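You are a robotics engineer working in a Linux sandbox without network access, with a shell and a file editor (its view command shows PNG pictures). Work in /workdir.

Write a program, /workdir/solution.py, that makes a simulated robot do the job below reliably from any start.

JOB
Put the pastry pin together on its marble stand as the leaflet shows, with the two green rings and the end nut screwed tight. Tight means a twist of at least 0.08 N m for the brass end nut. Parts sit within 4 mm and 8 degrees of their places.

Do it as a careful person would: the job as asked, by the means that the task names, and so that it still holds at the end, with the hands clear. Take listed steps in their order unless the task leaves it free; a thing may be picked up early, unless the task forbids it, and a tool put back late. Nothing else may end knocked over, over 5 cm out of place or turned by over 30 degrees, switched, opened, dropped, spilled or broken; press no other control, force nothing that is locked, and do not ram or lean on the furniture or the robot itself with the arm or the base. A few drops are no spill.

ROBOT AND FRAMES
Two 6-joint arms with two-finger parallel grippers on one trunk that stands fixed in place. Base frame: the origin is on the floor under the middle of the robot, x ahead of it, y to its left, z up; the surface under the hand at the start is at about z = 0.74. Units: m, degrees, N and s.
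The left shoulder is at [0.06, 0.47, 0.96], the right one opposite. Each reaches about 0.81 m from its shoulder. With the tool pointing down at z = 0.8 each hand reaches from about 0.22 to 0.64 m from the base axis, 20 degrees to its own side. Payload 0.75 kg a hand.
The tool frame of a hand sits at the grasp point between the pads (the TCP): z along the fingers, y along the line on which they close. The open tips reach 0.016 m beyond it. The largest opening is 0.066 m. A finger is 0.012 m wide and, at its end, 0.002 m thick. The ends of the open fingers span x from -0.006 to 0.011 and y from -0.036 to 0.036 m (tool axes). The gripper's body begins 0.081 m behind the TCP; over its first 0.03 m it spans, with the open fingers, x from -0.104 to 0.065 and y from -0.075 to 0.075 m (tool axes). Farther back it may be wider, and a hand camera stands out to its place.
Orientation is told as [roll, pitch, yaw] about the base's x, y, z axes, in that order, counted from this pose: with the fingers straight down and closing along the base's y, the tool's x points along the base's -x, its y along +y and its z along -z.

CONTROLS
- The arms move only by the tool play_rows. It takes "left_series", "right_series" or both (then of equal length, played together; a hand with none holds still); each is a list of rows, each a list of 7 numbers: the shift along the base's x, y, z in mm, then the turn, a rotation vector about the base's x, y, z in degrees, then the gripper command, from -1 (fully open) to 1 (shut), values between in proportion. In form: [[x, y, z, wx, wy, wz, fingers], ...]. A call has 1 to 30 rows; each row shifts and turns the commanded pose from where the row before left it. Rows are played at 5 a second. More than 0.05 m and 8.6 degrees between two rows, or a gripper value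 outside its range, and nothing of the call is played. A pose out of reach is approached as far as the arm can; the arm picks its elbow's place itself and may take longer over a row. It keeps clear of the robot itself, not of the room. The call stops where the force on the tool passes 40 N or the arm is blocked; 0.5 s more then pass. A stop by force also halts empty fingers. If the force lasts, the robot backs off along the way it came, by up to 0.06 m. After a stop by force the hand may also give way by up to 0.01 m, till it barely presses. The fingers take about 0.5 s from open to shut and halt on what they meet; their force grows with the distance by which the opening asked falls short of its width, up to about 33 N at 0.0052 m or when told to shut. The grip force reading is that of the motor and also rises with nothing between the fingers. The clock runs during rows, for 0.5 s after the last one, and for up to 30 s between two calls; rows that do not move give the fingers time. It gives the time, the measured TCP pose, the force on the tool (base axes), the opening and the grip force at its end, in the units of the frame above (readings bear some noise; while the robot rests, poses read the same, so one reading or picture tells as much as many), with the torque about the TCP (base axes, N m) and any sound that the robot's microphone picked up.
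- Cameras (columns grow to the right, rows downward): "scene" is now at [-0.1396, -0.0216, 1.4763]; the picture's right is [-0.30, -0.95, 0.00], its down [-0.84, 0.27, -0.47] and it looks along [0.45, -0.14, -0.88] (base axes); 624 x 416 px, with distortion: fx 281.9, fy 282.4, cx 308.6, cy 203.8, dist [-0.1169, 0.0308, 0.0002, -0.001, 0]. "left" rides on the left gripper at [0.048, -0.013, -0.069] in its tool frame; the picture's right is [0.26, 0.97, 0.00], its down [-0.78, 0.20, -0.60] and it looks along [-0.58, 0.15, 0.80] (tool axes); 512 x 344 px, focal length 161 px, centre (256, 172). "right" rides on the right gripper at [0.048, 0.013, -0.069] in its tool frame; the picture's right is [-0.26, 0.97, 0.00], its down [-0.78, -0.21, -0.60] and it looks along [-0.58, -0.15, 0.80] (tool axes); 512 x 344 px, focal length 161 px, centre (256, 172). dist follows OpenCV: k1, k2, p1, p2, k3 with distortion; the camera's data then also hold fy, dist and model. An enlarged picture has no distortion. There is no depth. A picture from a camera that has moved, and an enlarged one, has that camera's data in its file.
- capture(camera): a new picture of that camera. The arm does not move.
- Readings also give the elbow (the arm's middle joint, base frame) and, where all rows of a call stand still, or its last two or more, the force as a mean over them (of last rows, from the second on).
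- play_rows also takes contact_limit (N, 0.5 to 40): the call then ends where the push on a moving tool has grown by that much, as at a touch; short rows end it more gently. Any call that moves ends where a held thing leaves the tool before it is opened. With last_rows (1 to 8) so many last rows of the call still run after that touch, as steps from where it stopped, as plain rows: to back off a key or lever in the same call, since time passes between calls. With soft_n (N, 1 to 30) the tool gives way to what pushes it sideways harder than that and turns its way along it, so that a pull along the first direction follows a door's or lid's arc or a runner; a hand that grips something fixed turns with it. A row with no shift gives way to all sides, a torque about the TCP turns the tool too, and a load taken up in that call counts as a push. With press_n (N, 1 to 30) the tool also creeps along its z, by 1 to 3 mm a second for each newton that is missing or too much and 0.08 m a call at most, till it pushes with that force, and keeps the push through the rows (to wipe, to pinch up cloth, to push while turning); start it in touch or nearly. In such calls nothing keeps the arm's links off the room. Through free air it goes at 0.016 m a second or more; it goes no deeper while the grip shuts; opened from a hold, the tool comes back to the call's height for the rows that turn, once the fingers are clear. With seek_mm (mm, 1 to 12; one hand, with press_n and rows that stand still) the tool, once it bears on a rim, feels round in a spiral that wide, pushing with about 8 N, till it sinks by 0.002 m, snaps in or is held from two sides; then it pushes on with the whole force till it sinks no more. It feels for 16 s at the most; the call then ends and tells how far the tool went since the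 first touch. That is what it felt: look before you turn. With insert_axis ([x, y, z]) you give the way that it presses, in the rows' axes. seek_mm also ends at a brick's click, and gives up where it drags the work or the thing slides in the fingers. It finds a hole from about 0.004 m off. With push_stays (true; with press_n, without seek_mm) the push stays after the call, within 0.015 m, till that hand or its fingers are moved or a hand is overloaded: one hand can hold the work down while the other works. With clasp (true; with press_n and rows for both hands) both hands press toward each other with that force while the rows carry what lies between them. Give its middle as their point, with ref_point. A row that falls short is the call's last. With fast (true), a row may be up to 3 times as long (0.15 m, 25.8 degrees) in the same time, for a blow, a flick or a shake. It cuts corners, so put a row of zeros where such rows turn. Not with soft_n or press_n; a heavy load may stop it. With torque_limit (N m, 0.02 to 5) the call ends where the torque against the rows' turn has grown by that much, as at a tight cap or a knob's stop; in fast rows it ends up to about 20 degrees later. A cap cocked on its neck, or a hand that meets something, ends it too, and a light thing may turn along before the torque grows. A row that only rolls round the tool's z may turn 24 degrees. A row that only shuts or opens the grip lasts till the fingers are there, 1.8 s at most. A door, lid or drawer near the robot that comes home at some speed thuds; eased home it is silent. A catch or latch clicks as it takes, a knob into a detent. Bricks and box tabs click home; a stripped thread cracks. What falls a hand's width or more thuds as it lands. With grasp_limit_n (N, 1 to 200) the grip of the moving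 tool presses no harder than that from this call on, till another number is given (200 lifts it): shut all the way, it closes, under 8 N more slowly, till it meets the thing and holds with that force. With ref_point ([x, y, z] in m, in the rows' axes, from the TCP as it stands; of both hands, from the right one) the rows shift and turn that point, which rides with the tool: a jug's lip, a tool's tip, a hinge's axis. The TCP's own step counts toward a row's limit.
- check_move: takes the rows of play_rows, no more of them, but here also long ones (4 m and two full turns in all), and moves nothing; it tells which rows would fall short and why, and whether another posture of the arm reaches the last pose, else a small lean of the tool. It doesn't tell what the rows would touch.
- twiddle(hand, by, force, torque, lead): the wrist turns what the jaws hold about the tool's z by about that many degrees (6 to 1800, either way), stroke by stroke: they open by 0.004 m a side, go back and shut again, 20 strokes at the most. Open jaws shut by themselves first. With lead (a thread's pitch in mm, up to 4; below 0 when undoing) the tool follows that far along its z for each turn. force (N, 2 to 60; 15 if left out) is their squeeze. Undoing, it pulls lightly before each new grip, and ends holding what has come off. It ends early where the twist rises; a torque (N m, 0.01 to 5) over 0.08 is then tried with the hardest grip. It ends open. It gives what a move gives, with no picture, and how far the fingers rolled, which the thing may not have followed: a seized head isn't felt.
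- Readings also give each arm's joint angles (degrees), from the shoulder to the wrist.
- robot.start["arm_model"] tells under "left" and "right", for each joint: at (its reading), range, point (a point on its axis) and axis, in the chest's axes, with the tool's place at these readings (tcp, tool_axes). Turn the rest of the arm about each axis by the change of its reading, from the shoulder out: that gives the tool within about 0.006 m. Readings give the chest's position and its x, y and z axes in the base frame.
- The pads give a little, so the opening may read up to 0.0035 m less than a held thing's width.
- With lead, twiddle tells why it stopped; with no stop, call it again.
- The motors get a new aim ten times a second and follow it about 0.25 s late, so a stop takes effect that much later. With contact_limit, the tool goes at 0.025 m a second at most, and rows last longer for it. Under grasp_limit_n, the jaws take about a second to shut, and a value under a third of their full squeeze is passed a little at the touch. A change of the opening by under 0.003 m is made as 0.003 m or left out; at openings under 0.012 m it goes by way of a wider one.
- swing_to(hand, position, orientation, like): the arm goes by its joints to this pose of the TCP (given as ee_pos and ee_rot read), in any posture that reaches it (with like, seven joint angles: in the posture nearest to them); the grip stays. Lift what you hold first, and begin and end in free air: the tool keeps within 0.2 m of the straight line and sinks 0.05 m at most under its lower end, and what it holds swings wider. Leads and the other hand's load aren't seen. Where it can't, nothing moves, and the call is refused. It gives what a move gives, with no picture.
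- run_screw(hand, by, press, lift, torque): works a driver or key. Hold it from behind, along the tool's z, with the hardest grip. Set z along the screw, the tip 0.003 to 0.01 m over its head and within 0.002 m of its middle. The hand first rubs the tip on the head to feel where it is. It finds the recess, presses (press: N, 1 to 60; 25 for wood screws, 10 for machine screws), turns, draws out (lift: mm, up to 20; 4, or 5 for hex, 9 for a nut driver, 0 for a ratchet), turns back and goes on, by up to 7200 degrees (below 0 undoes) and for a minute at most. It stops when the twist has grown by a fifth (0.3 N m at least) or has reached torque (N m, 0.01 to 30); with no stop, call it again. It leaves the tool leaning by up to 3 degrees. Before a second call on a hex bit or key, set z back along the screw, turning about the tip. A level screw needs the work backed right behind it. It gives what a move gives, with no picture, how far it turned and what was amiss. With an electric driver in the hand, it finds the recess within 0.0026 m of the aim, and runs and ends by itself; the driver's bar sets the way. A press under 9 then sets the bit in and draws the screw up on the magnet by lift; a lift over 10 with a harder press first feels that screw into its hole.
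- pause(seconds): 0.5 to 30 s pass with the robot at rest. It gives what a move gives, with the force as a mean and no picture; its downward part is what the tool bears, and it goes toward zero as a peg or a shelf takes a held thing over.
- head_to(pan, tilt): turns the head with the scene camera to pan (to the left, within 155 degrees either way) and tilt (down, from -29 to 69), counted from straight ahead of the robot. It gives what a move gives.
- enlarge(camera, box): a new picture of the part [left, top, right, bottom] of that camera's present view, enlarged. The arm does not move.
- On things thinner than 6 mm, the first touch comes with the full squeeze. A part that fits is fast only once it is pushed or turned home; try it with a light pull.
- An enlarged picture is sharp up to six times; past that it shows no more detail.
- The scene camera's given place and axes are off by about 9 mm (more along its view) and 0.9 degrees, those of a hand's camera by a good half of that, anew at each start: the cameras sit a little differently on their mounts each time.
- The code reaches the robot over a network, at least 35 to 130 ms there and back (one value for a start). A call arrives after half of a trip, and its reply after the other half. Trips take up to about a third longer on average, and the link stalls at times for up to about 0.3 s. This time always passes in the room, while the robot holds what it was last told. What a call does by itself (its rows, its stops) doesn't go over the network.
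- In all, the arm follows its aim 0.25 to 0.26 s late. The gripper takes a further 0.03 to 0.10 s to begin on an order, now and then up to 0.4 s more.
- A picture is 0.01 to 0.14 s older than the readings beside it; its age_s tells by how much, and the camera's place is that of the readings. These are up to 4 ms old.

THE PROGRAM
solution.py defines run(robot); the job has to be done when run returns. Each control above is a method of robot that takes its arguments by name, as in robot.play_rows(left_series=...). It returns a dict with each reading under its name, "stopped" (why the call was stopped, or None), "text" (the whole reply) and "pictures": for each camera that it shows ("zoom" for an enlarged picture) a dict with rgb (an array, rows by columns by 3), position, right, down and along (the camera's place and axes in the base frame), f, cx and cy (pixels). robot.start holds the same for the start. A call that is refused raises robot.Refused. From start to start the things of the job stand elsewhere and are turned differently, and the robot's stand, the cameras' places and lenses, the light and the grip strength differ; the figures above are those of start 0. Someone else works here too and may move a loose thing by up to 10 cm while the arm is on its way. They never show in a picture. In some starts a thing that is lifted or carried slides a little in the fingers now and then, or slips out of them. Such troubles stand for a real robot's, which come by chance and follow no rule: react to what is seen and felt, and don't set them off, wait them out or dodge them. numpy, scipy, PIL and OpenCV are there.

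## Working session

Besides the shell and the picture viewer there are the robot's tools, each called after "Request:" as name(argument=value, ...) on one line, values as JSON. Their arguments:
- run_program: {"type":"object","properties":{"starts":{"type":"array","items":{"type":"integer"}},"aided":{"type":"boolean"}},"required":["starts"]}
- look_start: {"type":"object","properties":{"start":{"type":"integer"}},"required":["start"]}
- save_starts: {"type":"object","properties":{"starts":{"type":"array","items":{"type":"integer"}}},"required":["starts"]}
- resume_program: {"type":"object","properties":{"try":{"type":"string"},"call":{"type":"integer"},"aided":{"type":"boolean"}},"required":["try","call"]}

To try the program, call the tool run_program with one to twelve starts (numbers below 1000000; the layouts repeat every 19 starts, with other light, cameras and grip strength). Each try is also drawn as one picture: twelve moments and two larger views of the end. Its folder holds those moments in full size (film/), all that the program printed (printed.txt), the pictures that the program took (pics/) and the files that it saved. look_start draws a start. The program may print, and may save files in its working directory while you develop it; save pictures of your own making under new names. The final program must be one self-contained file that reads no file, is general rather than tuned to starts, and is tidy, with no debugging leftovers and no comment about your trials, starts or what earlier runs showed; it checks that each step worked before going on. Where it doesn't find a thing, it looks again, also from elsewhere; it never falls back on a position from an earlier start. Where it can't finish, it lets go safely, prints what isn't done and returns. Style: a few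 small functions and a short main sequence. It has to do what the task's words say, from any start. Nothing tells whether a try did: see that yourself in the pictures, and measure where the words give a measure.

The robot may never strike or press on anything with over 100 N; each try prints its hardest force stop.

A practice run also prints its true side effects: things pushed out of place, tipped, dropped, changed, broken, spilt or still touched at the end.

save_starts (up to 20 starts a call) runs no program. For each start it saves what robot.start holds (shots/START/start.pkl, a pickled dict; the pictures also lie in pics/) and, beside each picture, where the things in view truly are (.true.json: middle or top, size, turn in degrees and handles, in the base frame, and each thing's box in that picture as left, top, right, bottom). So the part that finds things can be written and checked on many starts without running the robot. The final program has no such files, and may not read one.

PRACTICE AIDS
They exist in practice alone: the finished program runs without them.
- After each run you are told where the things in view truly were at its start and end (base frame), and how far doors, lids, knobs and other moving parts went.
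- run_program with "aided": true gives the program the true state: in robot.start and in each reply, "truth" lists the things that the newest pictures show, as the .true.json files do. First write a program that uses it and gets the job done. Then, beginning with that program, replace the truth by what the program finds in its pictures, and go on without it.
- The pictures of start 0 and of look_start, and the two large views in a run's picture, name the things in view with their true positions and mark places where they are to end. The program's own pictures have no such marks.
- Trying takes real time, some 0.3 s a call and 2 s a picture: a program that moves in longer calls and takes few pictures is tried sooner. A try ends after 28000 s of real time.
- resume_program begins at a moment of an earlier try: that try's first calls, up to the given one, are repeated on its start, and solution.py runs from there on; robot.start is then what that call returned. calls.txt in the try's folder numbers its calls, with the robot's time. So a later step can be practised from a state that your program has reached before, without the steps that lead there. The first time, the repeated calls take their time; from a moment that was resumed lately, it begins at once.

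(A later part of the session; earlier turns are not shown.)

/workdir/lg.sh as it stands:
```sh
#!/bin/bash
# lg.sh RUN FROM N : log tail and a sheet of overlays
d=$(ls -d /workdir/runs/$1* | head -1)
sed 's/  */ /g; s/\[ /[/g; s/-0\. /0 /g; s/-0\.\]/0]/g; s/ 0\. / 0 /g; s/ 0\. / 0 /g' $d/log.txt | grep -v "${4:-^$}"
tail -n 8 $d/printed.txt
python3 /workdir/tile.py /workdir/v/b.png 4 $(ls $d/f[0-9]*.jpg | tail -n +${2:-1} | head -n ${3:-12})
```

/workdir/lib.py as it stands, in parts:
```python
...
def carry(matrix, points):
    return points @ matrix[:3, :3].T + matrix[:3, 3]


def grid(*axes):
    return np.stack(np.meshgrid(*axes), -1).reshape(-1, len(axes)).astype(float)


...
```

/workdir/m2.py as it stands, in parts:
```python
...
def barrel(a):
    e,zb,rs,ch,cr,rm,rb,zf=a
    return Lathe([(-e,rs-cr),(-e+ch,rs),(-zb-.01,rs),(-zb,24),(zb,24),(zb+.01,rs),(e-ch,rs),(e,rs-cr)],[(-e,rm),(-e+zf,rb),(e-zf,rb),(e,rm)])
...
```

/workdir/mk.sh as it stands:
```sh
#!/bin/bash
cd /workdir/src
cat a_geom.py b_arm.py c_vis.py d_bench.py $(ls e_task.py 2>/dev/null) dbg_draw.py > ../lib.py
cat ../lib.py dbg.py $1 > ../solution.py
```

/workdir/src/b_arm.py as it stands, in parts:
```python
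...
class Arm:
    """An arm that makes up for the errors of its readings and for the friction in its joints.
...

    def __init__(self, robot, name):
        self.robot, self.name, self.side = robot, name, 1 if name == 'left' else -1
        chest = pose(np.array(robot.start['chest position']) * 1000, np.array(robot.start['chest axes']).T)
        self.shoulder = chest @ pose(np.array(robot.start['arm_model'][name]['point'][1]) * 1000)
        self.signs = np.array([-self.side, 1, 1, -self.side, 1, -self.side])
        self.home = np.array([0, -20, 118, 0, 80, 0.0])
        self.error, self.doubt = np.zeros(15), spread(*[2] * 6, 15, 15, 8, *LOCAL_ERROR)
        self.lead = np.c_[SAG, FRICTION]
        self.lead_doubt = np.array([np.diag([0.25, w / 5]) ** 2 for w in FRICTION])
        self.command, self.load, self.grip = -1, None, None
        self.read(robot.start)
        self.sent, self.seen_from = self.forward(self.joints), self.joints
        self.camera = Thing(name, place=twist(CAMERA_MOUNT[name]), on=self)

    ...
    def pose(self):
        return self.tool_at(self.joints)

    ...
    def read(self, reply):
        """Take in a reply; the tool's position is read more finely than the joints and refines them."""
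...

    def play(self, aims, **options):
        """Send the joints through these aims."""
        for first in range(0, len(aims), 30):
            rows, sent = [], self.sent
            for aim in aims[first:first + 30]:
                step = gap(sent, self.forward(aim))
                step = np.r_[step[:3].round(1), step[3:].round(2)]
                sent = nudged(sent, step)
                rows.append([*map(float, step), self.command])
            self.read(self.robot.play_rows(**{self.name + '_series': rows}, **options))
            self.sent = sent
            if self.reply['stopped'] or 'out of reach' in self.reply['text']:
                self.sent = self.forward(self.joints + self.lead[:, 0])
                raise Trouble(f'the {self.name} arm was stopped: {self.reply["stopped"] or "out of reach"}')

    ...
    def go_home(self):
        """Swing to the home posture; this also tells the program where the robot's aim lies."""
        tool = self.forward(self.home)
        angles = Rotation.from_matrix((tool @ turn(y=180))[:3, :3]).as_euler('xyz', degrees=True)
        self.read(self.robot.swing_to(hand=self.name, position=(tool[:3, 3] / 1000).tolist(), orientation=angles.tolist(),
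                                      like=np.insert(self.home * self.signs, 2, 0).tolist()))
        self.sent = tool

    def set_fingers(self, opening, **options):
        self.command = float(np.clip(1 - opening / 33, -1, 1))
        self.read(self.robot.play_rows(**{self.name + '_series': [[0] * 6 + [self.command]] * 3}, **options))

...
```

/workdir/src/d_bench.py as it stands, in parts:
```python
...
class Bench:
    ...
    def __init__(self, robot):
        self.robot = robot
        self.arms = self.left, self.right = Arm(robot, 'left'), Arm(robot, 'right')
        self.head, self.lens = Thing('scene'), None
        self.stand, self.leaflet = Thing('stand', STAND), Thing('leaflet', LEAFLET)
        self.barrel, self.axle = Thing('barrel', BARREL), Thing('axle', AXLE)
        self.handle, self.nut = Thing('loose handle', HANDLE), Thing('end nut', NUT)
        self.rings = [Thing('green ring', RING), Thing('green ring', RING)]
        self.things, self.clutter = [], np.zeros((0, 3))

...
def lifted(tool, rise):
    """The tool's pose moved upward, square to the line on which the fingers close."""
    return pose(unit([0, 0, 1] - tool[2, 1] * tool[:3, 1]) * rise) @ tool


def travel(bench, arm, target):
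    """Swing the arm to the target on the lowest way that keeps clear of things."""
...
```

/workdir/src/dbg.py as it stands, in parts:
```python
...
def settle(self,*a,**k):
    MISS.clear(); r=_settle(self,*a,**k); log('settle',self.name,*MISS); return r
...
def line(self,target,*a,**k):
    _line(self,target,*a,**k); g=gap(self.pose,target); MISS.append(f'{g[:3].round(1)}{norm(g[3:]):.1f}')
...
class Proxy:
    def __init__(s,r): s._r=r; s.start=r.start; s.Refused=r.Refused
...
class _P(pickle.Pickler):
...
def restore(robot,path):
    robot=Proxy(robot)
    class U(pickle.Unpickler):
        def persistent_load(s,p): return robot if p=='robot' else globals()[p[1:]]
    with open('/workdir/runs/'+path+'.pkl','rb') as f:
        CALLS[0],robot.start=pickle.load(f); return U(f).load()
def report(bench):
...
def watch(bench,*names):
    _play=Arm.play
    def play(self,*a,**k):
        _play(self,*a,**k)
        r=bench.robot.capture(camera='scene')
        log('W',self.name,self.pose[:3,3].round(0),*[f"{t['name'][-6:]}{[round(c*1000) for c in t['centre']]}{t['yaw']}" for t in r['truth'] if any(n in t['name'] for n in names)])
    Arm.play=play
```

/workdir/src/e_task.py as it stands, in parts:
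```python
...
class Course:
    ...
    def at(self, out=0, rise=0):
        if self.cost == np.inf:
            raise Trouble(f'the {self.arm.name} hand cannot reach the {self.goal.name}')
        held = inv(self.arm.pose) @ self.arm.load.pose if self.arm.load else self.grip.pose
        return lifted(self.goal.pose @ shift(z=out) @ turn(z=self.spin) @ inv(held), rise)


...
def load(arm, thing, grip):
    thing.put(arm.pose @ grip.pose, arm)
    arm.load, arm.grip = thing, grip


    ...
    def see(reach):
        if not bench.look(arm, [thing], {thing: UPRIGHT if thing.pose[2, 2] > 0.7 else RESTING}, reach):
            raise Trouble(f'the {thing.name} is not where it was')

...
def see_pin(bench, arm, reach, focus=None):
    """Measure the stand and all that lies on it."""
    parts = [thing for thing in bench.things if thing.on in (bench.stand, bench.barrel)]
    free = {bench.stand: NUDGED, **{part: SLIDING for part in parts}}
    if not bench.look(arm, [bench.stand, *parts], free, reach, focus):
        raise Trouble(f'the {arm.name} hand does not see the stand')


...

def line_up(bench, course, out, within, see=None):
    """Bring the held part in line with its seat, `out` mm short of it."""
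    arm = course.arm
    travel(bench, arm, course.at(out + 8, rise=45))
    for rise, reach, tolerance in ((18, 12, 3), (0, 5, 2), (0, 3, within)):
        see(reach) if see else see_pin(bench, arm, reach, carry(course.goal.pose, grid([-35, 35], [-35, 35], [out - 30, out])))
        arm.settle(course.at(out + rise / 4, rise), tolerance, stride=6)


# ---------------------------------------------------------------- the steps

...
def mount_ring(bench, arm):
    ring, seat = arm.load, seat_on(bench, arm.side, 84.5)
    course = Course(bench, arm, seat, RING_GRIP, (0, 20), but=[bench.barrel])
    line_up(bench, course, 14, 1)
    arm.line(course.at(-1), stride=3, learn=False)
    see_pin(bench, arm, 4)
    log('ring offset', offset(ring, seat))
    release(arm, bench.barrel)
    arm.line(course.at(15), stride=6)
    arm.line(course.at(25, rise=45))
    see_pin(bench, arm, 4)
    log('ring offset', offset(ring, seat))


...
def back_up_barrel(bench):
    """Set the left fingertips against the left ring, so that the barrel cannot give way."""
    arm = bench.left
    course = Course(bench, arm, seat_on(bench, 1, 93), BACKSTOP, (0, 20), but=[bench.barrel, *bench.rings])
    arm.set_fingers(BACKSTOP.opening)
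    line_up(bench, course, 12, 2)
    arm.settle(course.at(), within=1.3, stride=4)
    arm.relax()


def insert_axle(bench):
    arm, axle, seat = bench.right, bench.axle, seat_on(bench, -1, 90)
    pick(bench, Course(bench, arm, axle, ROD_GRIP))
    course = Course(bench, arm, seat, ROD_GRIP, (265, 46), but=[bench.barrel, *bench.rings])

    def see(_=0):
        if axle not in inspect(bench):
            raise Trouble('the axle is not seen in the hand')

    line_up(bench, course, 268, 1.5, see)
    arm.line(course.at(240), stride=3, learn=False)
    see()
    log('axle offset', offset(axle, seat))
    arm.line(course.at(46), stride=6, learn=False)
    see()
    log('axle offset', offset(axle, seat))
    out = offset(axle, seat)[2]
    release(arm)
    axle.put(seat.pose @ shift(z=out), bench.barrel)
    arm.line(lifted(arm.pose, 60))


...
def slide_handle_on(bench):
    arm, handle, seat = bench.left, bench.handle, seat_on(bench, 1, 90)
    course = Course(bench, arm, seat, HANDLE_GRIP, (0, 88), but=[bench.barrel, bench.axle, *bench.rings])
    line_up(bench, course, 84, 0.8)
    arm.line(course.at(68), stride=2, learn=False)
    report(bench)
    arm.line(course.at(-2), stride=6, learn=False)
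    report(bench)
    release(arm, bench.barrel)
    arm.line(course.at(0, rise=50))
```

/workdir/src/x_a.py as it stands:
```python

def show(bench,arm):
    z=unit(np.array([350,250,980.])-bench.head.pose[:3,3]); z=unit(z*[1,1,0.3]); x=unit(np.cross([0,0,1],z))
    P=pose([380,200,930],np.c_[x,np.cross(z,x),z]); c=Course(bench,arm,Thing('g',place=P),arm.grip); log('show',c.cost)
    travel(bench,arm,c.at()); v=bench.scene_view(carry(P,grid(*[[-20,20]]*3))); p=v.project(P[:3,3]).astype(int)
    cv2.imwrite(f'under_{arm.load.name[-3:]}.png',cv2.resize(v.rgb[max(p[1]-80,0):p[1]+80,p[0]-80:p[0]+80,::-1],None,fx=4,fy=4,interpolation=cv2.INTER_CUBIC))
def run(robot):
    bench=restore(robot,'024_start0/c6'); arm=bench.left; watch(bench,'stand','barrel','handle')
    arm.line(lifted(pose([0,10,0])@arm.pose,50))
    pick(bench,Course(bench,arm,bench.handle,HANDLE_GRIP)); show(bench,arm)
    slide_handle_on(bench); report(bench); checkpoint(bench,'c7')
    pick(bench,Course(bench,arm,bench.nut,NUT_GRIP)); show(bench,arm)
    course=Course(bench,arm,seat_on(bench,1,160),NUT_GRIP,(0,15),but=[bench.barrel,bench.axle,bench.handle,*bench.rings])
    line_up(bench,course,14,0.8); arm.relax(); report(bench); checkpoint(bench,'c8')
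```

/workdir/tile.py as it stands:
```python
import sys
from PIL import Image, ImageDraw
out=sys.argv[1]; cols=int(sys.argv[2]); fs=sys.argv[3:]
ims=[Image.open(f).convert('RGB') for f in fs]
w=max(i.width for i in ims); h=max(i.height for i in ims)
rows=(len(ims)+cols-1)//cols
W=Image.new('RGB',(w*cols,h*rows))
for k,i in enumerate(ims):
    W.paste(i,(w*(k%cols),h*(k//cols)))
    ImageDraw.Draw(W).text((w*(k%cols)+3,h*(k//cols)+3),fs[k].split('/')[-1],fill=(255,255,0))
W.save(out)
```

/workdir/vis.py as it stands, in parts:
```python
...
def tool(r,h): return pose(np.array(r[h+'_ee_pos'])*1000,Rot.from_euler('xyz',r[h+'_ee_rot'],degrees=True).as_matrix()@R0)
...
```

```bash
cd /workdir && python3 - <<'E'
s=open('src/b_arm.py').read()
s=s.replace('''    def play(self, aims''','''    def order(self, control, **arguments):
        """Work one of the robot's controls; its reply tells about both arms."""
        reply = getattr(self.robot, control)(**arguments)
        for arm in self.pair:
            arm.read(reply)
        return reply

    def play(self, aims''')
s=s.replace("self.read(self.robot.play_rows(**{self.name + '_series': rows}, **options))","reply = self.order('play_rows', **{self.name + '_series': rows}, **options)")
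s=s.replace("self.reply['stopped'] or 'out of reach' in self.reply['text']","reply['stopped'] or 'out of reach' in reply['text']").replace('{self.reply["stopped"]','{reply["stopped"]')
s=s.replace('''        self.read(self.robot.swing_to(hand=self.name, position=(tool[:3, 3] / 1000).tolist(), orientation=angles.tolist(),
                                      like=np.insert(self.home * self.signs, 2, 0).tolist()))''','''        self.order('swing_to', hand=self.name, position=(tool[:3, 3] / 1000).tolist(), orientation=angles.tolist(),
                   like=np.insert(self.home * self.signs, 2, 0).tolist())''')
s=s.replace("self.read(self.robot.play_rows(**{self.name + '_series': [[0] * 6 + [self.command]] * 3}, **options))","self.order('play_rows', **{self.name + '_series': [[0] * 6 + [self.command]] * 3}, **options)")
s=s.replace("def __init__(self, robot, name):\n        self.robot, self.name, self.side = robot, name, 1 if name == 'left' else -1","def __init__(self, robot, name, pair):\n        self.robot, self.name, self.pair, self.side = robot, name, pair, 1 if name == 'left' else -1\n        pair.append(self)")
open('src/b_arm.py','w').write(s)
s=open('src/d_bench.py').read()
s=s.replace('''        self.robot = robot
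        self.arms = self.left, self.right = Arm(robot, 'left'), Arm(robot, 'right')''','''        self.robot, self.arms = robot, []
        self.left, self.right = Arm(robot, 'left', self.arms), Arm(robot, 'right', self.arms)''')
open('src/d_bench.py','w').write(s)
s=open('src/dbg.py').read()
s=s.replace("return U(f).load()","b=U(f).load()\n    for a in b.arms: a.pair=b.arms\n    b.left.order('pause',seconds=0.5)\n    return b")
open('src/dbg.py','w').write(s)
s=open('src/e_task.py').read()
a=s.index('def line_up'); b=s.index('# ---------------------------------------------------------------- the steps')
s=s[:a]+'''def line_up(bench, course, out, rises, see=None, within=1.0):
    """Bring the held part in line with its seat, `out` mm short of it, looking from each height on the way."""
    arm, focus = course.arm, carry(course.goal.pose, grid([-35, 35], [-35, 35], [out - 30, out]))
    travel(bench, arm, course.at(out + 8, rises[0]))
    for reach, rise in zip((10, 4, 4), [*rises[1:], 0]):
        see() if see else see_pin(bench, arm, reach, focus)
        arm.settle(course.at(out + rise / 4, rise), 3 if rise else within, stride=8)


def back_off(bench, arm, out=0):
    """Draw the hand away from the pin, first along it and then upward."""
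    if out:
        arm.line(pose(bench.barrel.pose[:3, 2] * arm.side * out) @ arm.pose, stride=6)
    arm.line(lifted(arm.pose, 55))


'''+s[b:]
s=s.replace("line_up(bench, course, 14, 1)","line_up(bench, course, 14, (45, 0))").replace("line_up(bench, course, 12, 2)","line_up(bench, course, 12, (45,), within=2)")
s=s.replace("line_up(bench, course, 268, 1.5, see)","line_up(bench, course, 268, (45, 0, 0), see, 1.5)").replace("def see(_=0)","def see()")
s=s.replace("line_up(bench, course, 84, 0.8)","line_up(bench, course, 85, (115, 80), within=1.3)").replace("    arm.line(course.at(0, rise=50))","    back_off(bench, arm)")
s=s.replace("    arm.line(course.at(15), stride=6)\n    arm.line(course.at(25, rise=45))\n","    back_off(bench, arm, 15)\n")
open('src/e_task.py','w').write(s)
s=open('src/x_a.py').read()
s=s.replace("; watch(bench,'stand','barrel','handle')","").replace("arm.line(lifted(pose([0,10,0])@arm.pose,50))","back_off(bench,arm,12)").replace("HANDLE_GRIP)); show(bench,arm)","HANDLE_GRIP))").replace("line_up(bench,course,14,0.8)","line_up(bench,course,14,(50,25,0),within=0.8)")
open('src/x_a.py','w').write(s)
E
./mk.sh x_a.py
```

```text
(no output)
```

Request:
resume_program(try="024_start0", call=207, aided=true)

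```text
start 0: the program crashed; ended at 415 s after 17 calls; force stops 0; side effects: pin axle is still touched; pin handle is still touched; picture: runs/027_start0/film.png
truly, at the start (base frame, m): marble pin stand middle [0.475, -0.059, 0.762], turned -92.0 degrees; pin barrel middle [0.396, 0.02, 0.781], turned 179.0 degrees; green gauge ring middle [0.412, -0.172, 0.744], turned -97.0 degrees; green gauge ring middle [0.318, -0.255, 0.744], turned 119.0 degrees; handled axle middle [0.327, -0.029, 0.766], turned 85.0 degrees; loose pin handle middle [0.383, 0.217, 0.775], turned -93.0 degrees; brass end nut middle [0.322, 0.279, 0.749], turned 49.0 degrees; notched rest middle [0.365, -0.03, 0.754], turned -91.0 degrees; orange gauge ring middle [0.475, 0.215, 0.744], turned -90.0 degrees; tamarind ball middle [0.39, 0.317, 0.755], turned -97.0 degrees; orange gauge ring middle [0.475, -0.245, 0.744], turned -90.0 degrees; coconut tart middle [0.475, 0.317, 0.751], turned -90.0 degrees; pastry pin leaflet middle [0.654, 0.035, 0.873], turned -97.0 degrees; coconut tart middle [0.39, 0.393, 0.751], turned -97.0 degrees; pink coconut square middle [0.56, 0.317, 0.754], turned -83.0 degrees; coconut drop middle [0.475, 0.393, 0.754], turned -90.0 degrees
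truly, at the end (base frame, m): marble pin stand middle [0.475, -0.059, 0.762], turned -92.0 degrees; pin barrel middle [0.475, -0.051, 0.79], turned -2.0 degrees; green gauge ring middle [0.472, -0.136, 0.79], turned 178.0 degrees; green gauge ring middle [0.477, 0.034, 0.79], turned -2.0 degrees; handled axle middle [0.475, -0.046, 0.789], turned 179.0 degrees; loose pin handle middle [0.507, 0.177, 0.864], turned 179.0 degrees; brass end nut middle [0.322, 0.279, 0.749], turned 49.0 degrees; orange gauge ring middle [0.475, -0.245, 0.744], turned -90.0 degrees; orange gauge ring middle [0.475, 0.215, 0.744], turned -90.0 degrees; coconut tart middle [0.475, 0.317, 0.751], turned -90.0 degrees; pink coconut square middle [0.56, 0.317, 0.754], turned -83.0 degrees; tamarind ball middle [0.39, 0.317, 0.755], turned -97.0 degrees; pastry pin leaflet middle [0.654, 0.035, 0.873], turned -97.0 degrees; coconut drop middle [0.475, 0.393, 0.754], turned -90.0 degrees; pink coconut square middle [0.56, 0.393, 0.754], turned -83.0 degrees; notched rest middle [0.366, -0.03, 0.754], turned -91.0 degrees
Traceback (most recent call last):
  File "solution.py", line 1139, in run
    slide_handle_on(bench); report(bench); checkpoint(bench,'c7')
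    ~~~~~~~~~~~~~~~^^^^^^^
  File "solution.py", line 1034, in slide_handle_on
    line_up(bench, course, 85, (115, 80), within=1.3)
    ~~~~~~~^^^^^^^^^^^^^^^^^^^^^^^^^^^^^^^^^^^^^^^^^^
  File "solution.py", line 907, in line_up
    see() if see else see_pin(bench, arm, reach, focus)
                      ~~~~~~~^^^^^^^^^^^^^^^^^^^^^^^^^^
  File "solution.py", line 874, in see_pin
    raise Trouble(f'the {arm.name} hand does not see the stand')
<run_path>.Trouble: the left hand does not see the stand
```

```bash
cd /workdir && ./lg.sh 027 3 12 'scene.*\(stand\|barrel\|ring\|axle\)'; python3 tile.py v/a.png 2 runs/027_start0/under*
```

```text
[211] fingers left 50 -> 50.0 0.0
[213] f001 left 0.84 left[0.6 0.4 -0.1 0.3 -0.2 -0.1] handle[-1.8 -1.4 0 -0.3 0.2 0 ]
[214] settle left [1. -1.3 1.6]0.3
[215] f002 left 0.82 left[0.1 0.1 0 0.1 0 0 ] handle[0.4 0.3 0 -0.1 0.1 0 ]
[218] settle left [-1.2 0.6 -0.4]0.2 [-1.6 0.2 -1.3]0.3 [-0.1 0.2 -0.6]0.1
[219] fingers left 0 -> 23.3 33.6
[222] f003 left 0.82 handle[-0.1 0 -0.1 0 0 0 ]
[222] f003 left 0.53 left[0.7 -0.1 0.5 -0.1 0 0.1] stand[-0.7 0.1 0 0 0 0.1] barrel[0.2 -0.1 -0.5 0 0.1 0 ] axle[0.1 0.1 -2.7 -0.2 0.1 0 ] n ring[0. 0 0 0 0 0.] n ring[0.3 -0.1 0.3 0 0 0 ]
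[223] settle left [-0.4 -0.2 1.2]0.5
[224] f004 left 0.89 handle[0 0.4 0.4 -0.2 0.1 -0.2]
[224] f004 left 0.43 left[-0.1 0.1 0 0 0 0 ] stand[0. -0.1 0 0 0 -0.1] barrel[0 0 -0.5 0 0 0 ] axle[0 0 -0.7 -0.1 0 0 ] n ring[0. 0 0 0 0 0] n ring[0. 0 0.2 0 0 0 ]
    line_up(bench, course, 85, (115, 80), within=1.3)
    ~~~~~~~^^^^^^^^^^^^^^^^^^^^^^^^^^^^^^^^^^^^^^^^^^
  File "solution.py", line 907, in line_up
    see() if see else see_pin(bench, arm, reach, focus)
                      ~~~~~~~^^^^^^^^^^^^^^^^^^^^^^^^^^
  File "solution.py", line 874, in see_pin
    raise Trouble(f'the {arm.name} hand does not see the stand')
<run_path>.Trouble: the left hand does not see the standTraceback (most recent call last):
  File "/workdir/tile.py", line 4, in <module>
    ims=[Image.open(f).convert('RGB') for f in fs]
         ~~~~~~~~~~^^^
    fp = builtins.open(filename, "rb")
FileNotFoundError: [Errno 2] No such file or directory: 'runs/027_start0/under*'
```

View /workdir/v/b.png

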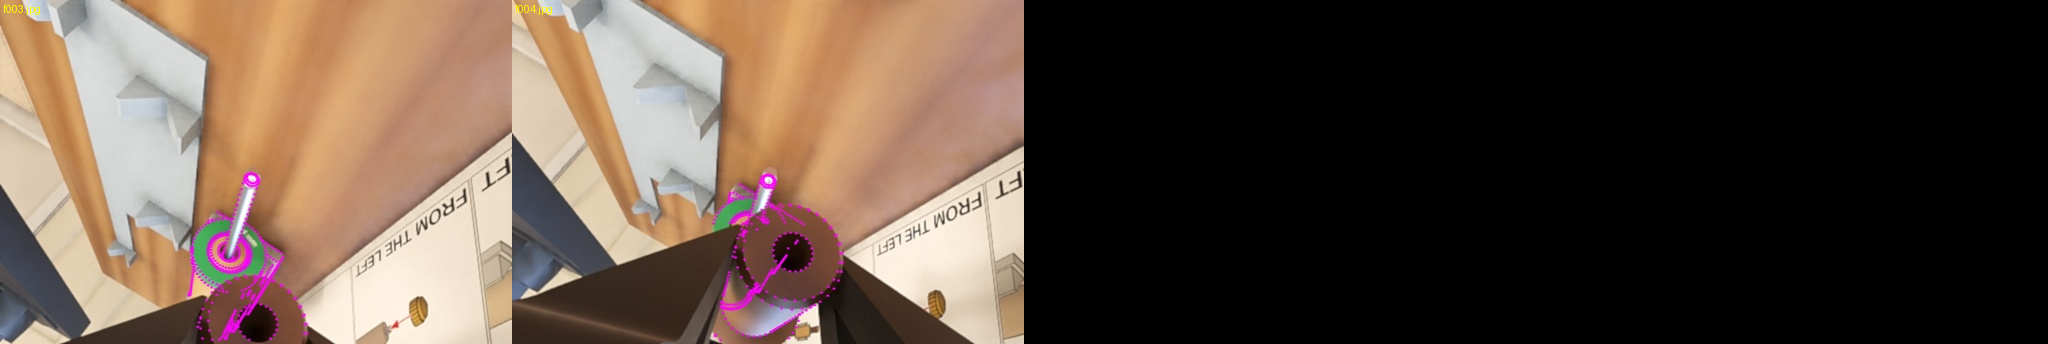

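View /workdir/v/a.png

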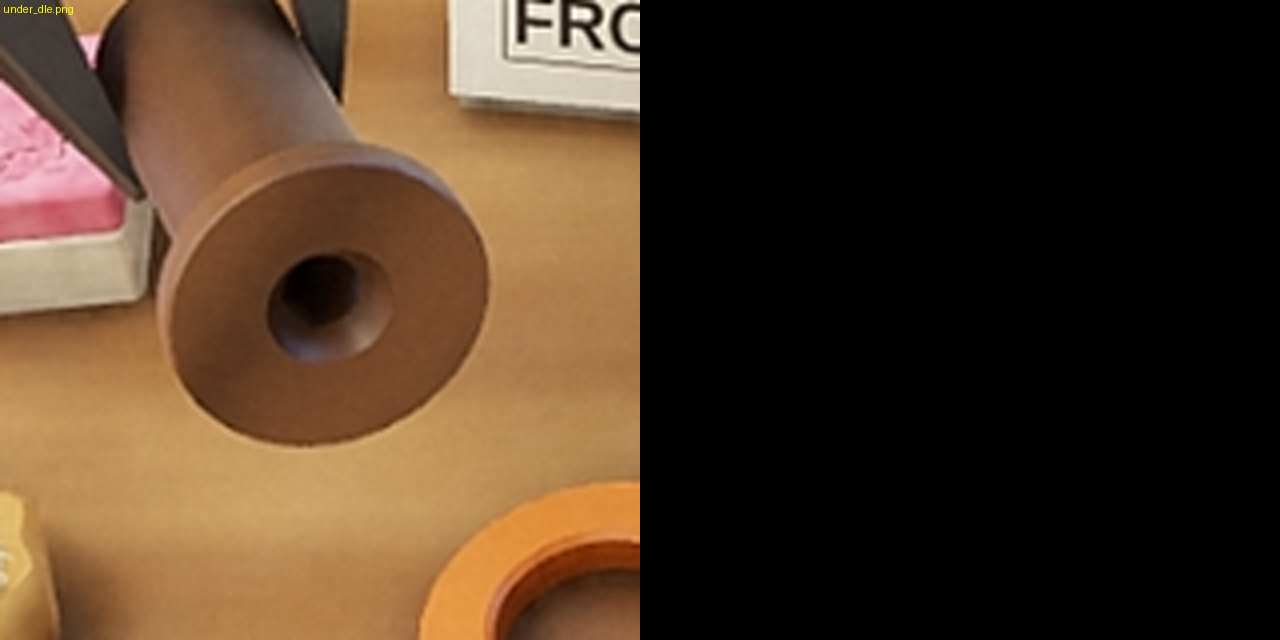

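```bash
cd /workdir && cat mk.sh lg.sh && wc -l src/*.py && cat src/a_geom.py
```

```text
#!/bin/bash
cd /workdir/src
cat a_geom.py b_arm.py c_vis.py d_bench.py $(ls e_task.py 2>/dev/null) dbg_draw.py > ../lib.py
cat ../lib.py dbg.py $1 > ../solution.py
#!/bin/bash
# lg.sh RUN FROM N : log tail and a sheet of overlays
d=$(ls -d /workdir/runs/$1* | head -1)
sed 's/  */ /g; s/\[ /[/g; s/-0\. /0 /g; s/-0\.\]/0]/g; s/ 0\. / 0 /g; s/ 0\. / 0 /g' $d/log.txt | grep -v "${4:-^$}"
tail -n 8 $d/printed.txt
python3 /workdir/tile.py /workdir/v/b.png 4 $(ls $d/f[0-9]*.jpg | tail -n +${2:-1} | head -n ${3:-12})
  182 src/a_geom.py
  176 src/b_arm.py
  154 src/c_vis.py
  273 src/d_bench.py
   75 src/dbg.py
   13 src/dbg_draw.py
  255 src/e_task.py
   14 src/x_a.py
   22 src/x_cal.py
   27 src/x_collect.py
   18 src/x_fric.py
   11 src/x_p.py
 1220 total
"""Put the pastry pin together on its stand.

Lengths are in mm, angles in degrees, and poses are 4 x 4 matrices in the base frame.
Every part is found by fitting a model of its edges to the pictures.
"""
import cv2
import numpy as np
from numpy.linalg import inv, norm
from scipy.linalg import block_diag
from scipy.spatial import ConvexHull
from scipy.spatial.transform import Rotation

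TABLE = 740.0
DECK_FRONT, DECK_TOP = 205, 838


class Trouble(Exception):
    """A step could not be done."""


# ---------------------------------------------------------------- geometry

def unit(v):
    return v / np.maximum(norm(v, axis=-1, keepdims=True), 1e-12)


def pose(position, rotation=np.eye(3)):
    matrix = np.eye(4)
    matrix[:3, :3], matrix[:3, 3] = rotation, position
    return matrix


def shift(x=0, y=0, z=0):
    return pose([x, y, z])


def twist(six):
    return pose(six[:3], cv2.Rodrigues(np.radians(np.array(six[3:], float)))[0])


def turn(x=0, y=0, z=0):
    return twist([0, 0, 0, x, y, z])


def gap(start, end):
    """The shift and the rotation vector that take one pose to another."""
    spin = Rotation.from_matrix(end[:3, :3] @ start[:3, :3].T)
    return np.r_[end[:3, 3] - start[:3, 3], spin.as_rotvec(degrees=True)]


def nudged(start, six):
    return pose(start[:3, 3] + six[:3], twist(six)[:3, :3] @ start[:3, :3])


def carry(matrix, points):
    return points @ matrix[:3, :3].T + matrix[:3, 3]


def grid(*axes):
    return np.stack(np.meshgrid(*axes), -1).reshape(-1, len(axes)).astype(float)


def lying(x, y, height, heading):
    """The pose of a thing whose z is level and whose y points up."""
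    return shift(x, y, TABLE + height) @ turn(z=heading + 90) @ turn(x=90)


# ---------------------------------------------------------------- shapes

class Lathe:
    """A body turned about z, given by the (z, radius) corners of its outside and its bore."""

    def __init__(self, outer, bore=()):
        self.outer, self.bore = np.array(outer, float), np.array(bore, float).reshape(-1, 2)
        self.corners = np.vstack([self.circle(z, r, 12)[0] for z, r in self.outer])
        levels = np.arange(self.outer[0, 0], self.outer[-1, 0], 8)
        self.cloud = np.vstack([self.corners] + [self.circle(z, np.interp(z, *self.outer.T), 12)[0] for z in levels])

    @staticmethod
    def circle(z, radius, count):
        angle = np.arange(count) * 2 * np.pi / count
        c, s = np.cos(angle), np.sin(angle)
        return np.c_[c * radius, s * radius, 0 * c + z], np.c_[-s, c, 0 * c]

    def edges(self, eye):
        """Points on the rims and on the outline as seen from eye, with their directions."""
        found = [self.circle(z, r, int(16 + 1.5 * r)) for z, r in np.vstack([self.outer, self.bore]) if r]
        for (z0, r0), (z1, r1) in zip(self.outer, self.outer[1:]):
            if r0 == r1 and z1 - z0 > 3:
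                z = np.linspace(z0, z1, int(6 + (z1 - z0) / 5))[1:-1]
                for sign in (1, -1):
                    angle = np.arctan2(eye[1], eye[0]) + sign * np.arccos(r0 / max(r0, norm(eye[:2])))
                    found.append((grid([r0 * np.cos(angle)], [r0 * np.sin(angle)], z), grid([0], [0], 0 * z + 1)))
        return [np.vstack(column) for column in zip(*found)]

    def hides(self, eye, points):
        steps = np.minimum(np.geomspace(0.5, 250, 60), norm(eye - points, axis=1)[:, None])
        along = points[:, None] + unit(eye - points)[:, None] * steps[..., None]
        radius, z = norm(along[..., :2], axis=2), along[..., 2]
        inside = (z > self.outer[0, 0] + 0.1) & (z < self.outer[-1, 0] - 0.1)
        inside &= radius < np.interp(z, *self.outer.T) - 0.1
        if len(self.bore):
            inside &= radius > np.interp(z, *self.bore.T) + 0.1
        return inside.any(1)


class Solid:
    """A body made of convex pieces, with the straight edges by which it is known."""

    def __init__(self, pieces, lines=(), cloud=None):
        self.pieces = [np.array(piece, float) for piece in pieces]
        self.corners = np.vstack(self.pieces)
        self.planes = [np.unique(ConvexHull(piece).equations.round(6), axis=0) for piece in self.pieces]
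        self.points = self.directions = np.zeros((0, 3))
        for a, b in np.array(lines, float):
            steps = np.linspace(0, 1, int(min(6 + norm(b - a) / 4, 40)))[1:-1, None]
            self.points = np.vstack([self.points, a + steps * (b - a)])
            self.directions = np.vstack([self.directions, 0 * steps + unit(b - a)])
        self.cloud = self.points if cloud is None else cloud

    def edges(self, eye):
        return self.points, self.directions

    def hides(self, eye, points):
        hidden = np.zeros(len(points), bool)
        for planes in self.planes:
            height = points @ planes[:, :3].T + planes[:, 3] + 0.1
            rate = (eye - points) @ planes[:, :3].T + 1e-9
            enter = np.where(rate < 0, -height / rate, 0).max(1)
            leave = np.where(rate > 0, -height / rate, 1).min(1)
            hidden |= np.maximum(enter, 0) < np.minimum(leave, 1)
        return hidden

    def distances(self, points):
        """How near the points come to each piece."""
        return np.array([(points @ p[:, :3].T + p[:, 3]).max(1).min(initial=99) for p in self.planes])


def stand_shape():
    pieces, lines = [grid([-36, 36], [0, 12.7], [-65, 65])], []
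    rim = [(36, 65), (36, -65), (-36, -65), (-36, 65), (36, 65)]
    lines += [((a, y, b), (c, y, d)) for y in (2.9, 12.7) for (a, b), (c, d) in zip(rim, rim[1:])]
    vee = [(-32, 12.7), (-32, 43.2), (-27.2, 43.2), (0, 16), (27.2, 43.2), (32, 43.2), (32, 12.7)]
    for ends in ((36, 60), (-36, -60)):
        pieces += [[(x, y, z) for x, y in half + [(0, 12.7)] for z in ends] for half in (vee[:4], vee[3:])]
        lines += [((*a, z), (*b, z)) for z in ends for a, b in zip(vee, vee[1:])]
        lines += [((*a, ends[0]), (*a, ends[1])) for a in vee[1:-1]]
    return Solid(pieces, lines)


def finger_shape(opening):
    marks = np.array([[9.0, 0.12, 15.84], [-0.8, 0, 15.41], [3.0, 1.58, -2.51], [-21.6, 4.96, -50],
                      [20.2, 3.62, -38], [13.1, 3.46, -45], [-12.6, 5.12, -52], [8.7, 0.79, 17],
                      [20.6, 21.87, -38]])
    body = np.vstack([grid([-0.8, 9], [0.3, 2], [15.5]), grid([-21, 24], [5.3, 24], [-48]),
                      grid([36], [6, 24], [-55]), grid([-20, 30], [7, 25], [-81])])
    pieces, lines = [], []
    for mirror in ([1, 1, 1], [1, -1, 1]):
        pieces.append((body + [0, opening / 2, 0]) * mirror)
        lines += list(((marks + [0, opening / 2, 0]) * mirror)[[[0, 1], [1, 3], [0, 4], [2, 5], [2, 6], [7, 8]]])
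    return Solid(pieces, lines)


def leaflet_shape():
    """A card with a printed frame; it leans back by 30 degrees from its lower edge."""
    lean, lines = turn(z=30), []
    for y, z in ((2, 210), (2, -210), (9.5, 202), (9.5, -202)):
        lines += [((0, y, 0), (0, y, z)), ((0, y, z), (0, 70, z))]
    face = grid([0], np.arange(2, 307, 16), np.arange(-210, 211, 15))
    return Solid([carry(lean, grid([0, -4], [2, 306], [-210, 210]))], carry(lean, np.array(lines)), carry(lean, face))


STAND, LEAFLET = stand_shape(), leaflet_shape()
SPIGOT = [(79, 23.9), (80, 23), (80.01, 15), (88.5, 15), (90, 13.5)]
BARREL = Lathe([(-z, r) for z, r in SPIGOT[::-1]] + SPIGOT, [(-90, 8), (-84, 4.4), (84, 4.4), (90, 8)])
RING = Lathe([(-4.5, 28), (4.5, 28)], [(-4.5, 16.7), (-3.2, 15.4), (3.2, 15.4), (4.5, 16.7)])
KNOB = [(0, 19), (5, 19), (5.01, 12.5), (67.7, 12.5), (70, 11)]
HANDLE = Lathe(KNOB, [(0, 4.5), (70, 4.5)])
AXLE = Lathe([(-260, 3), (-259, 4), (-0.01, 4)] + KNOB)
NUT = Lathe([(0, 13.1), (10.2, 13.1), (14.2, 10.9), (18, 0)])
BULK = Solid([grid([-28, 24], [-75, 75], [-110, -81]), grid([40, 66], [-24, 24], [-90, -65]),
              grid([-104, -58], [-23, 23], [-130, -90]), grid([-25, 25], [-30, 30], [-230, -110])])
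```

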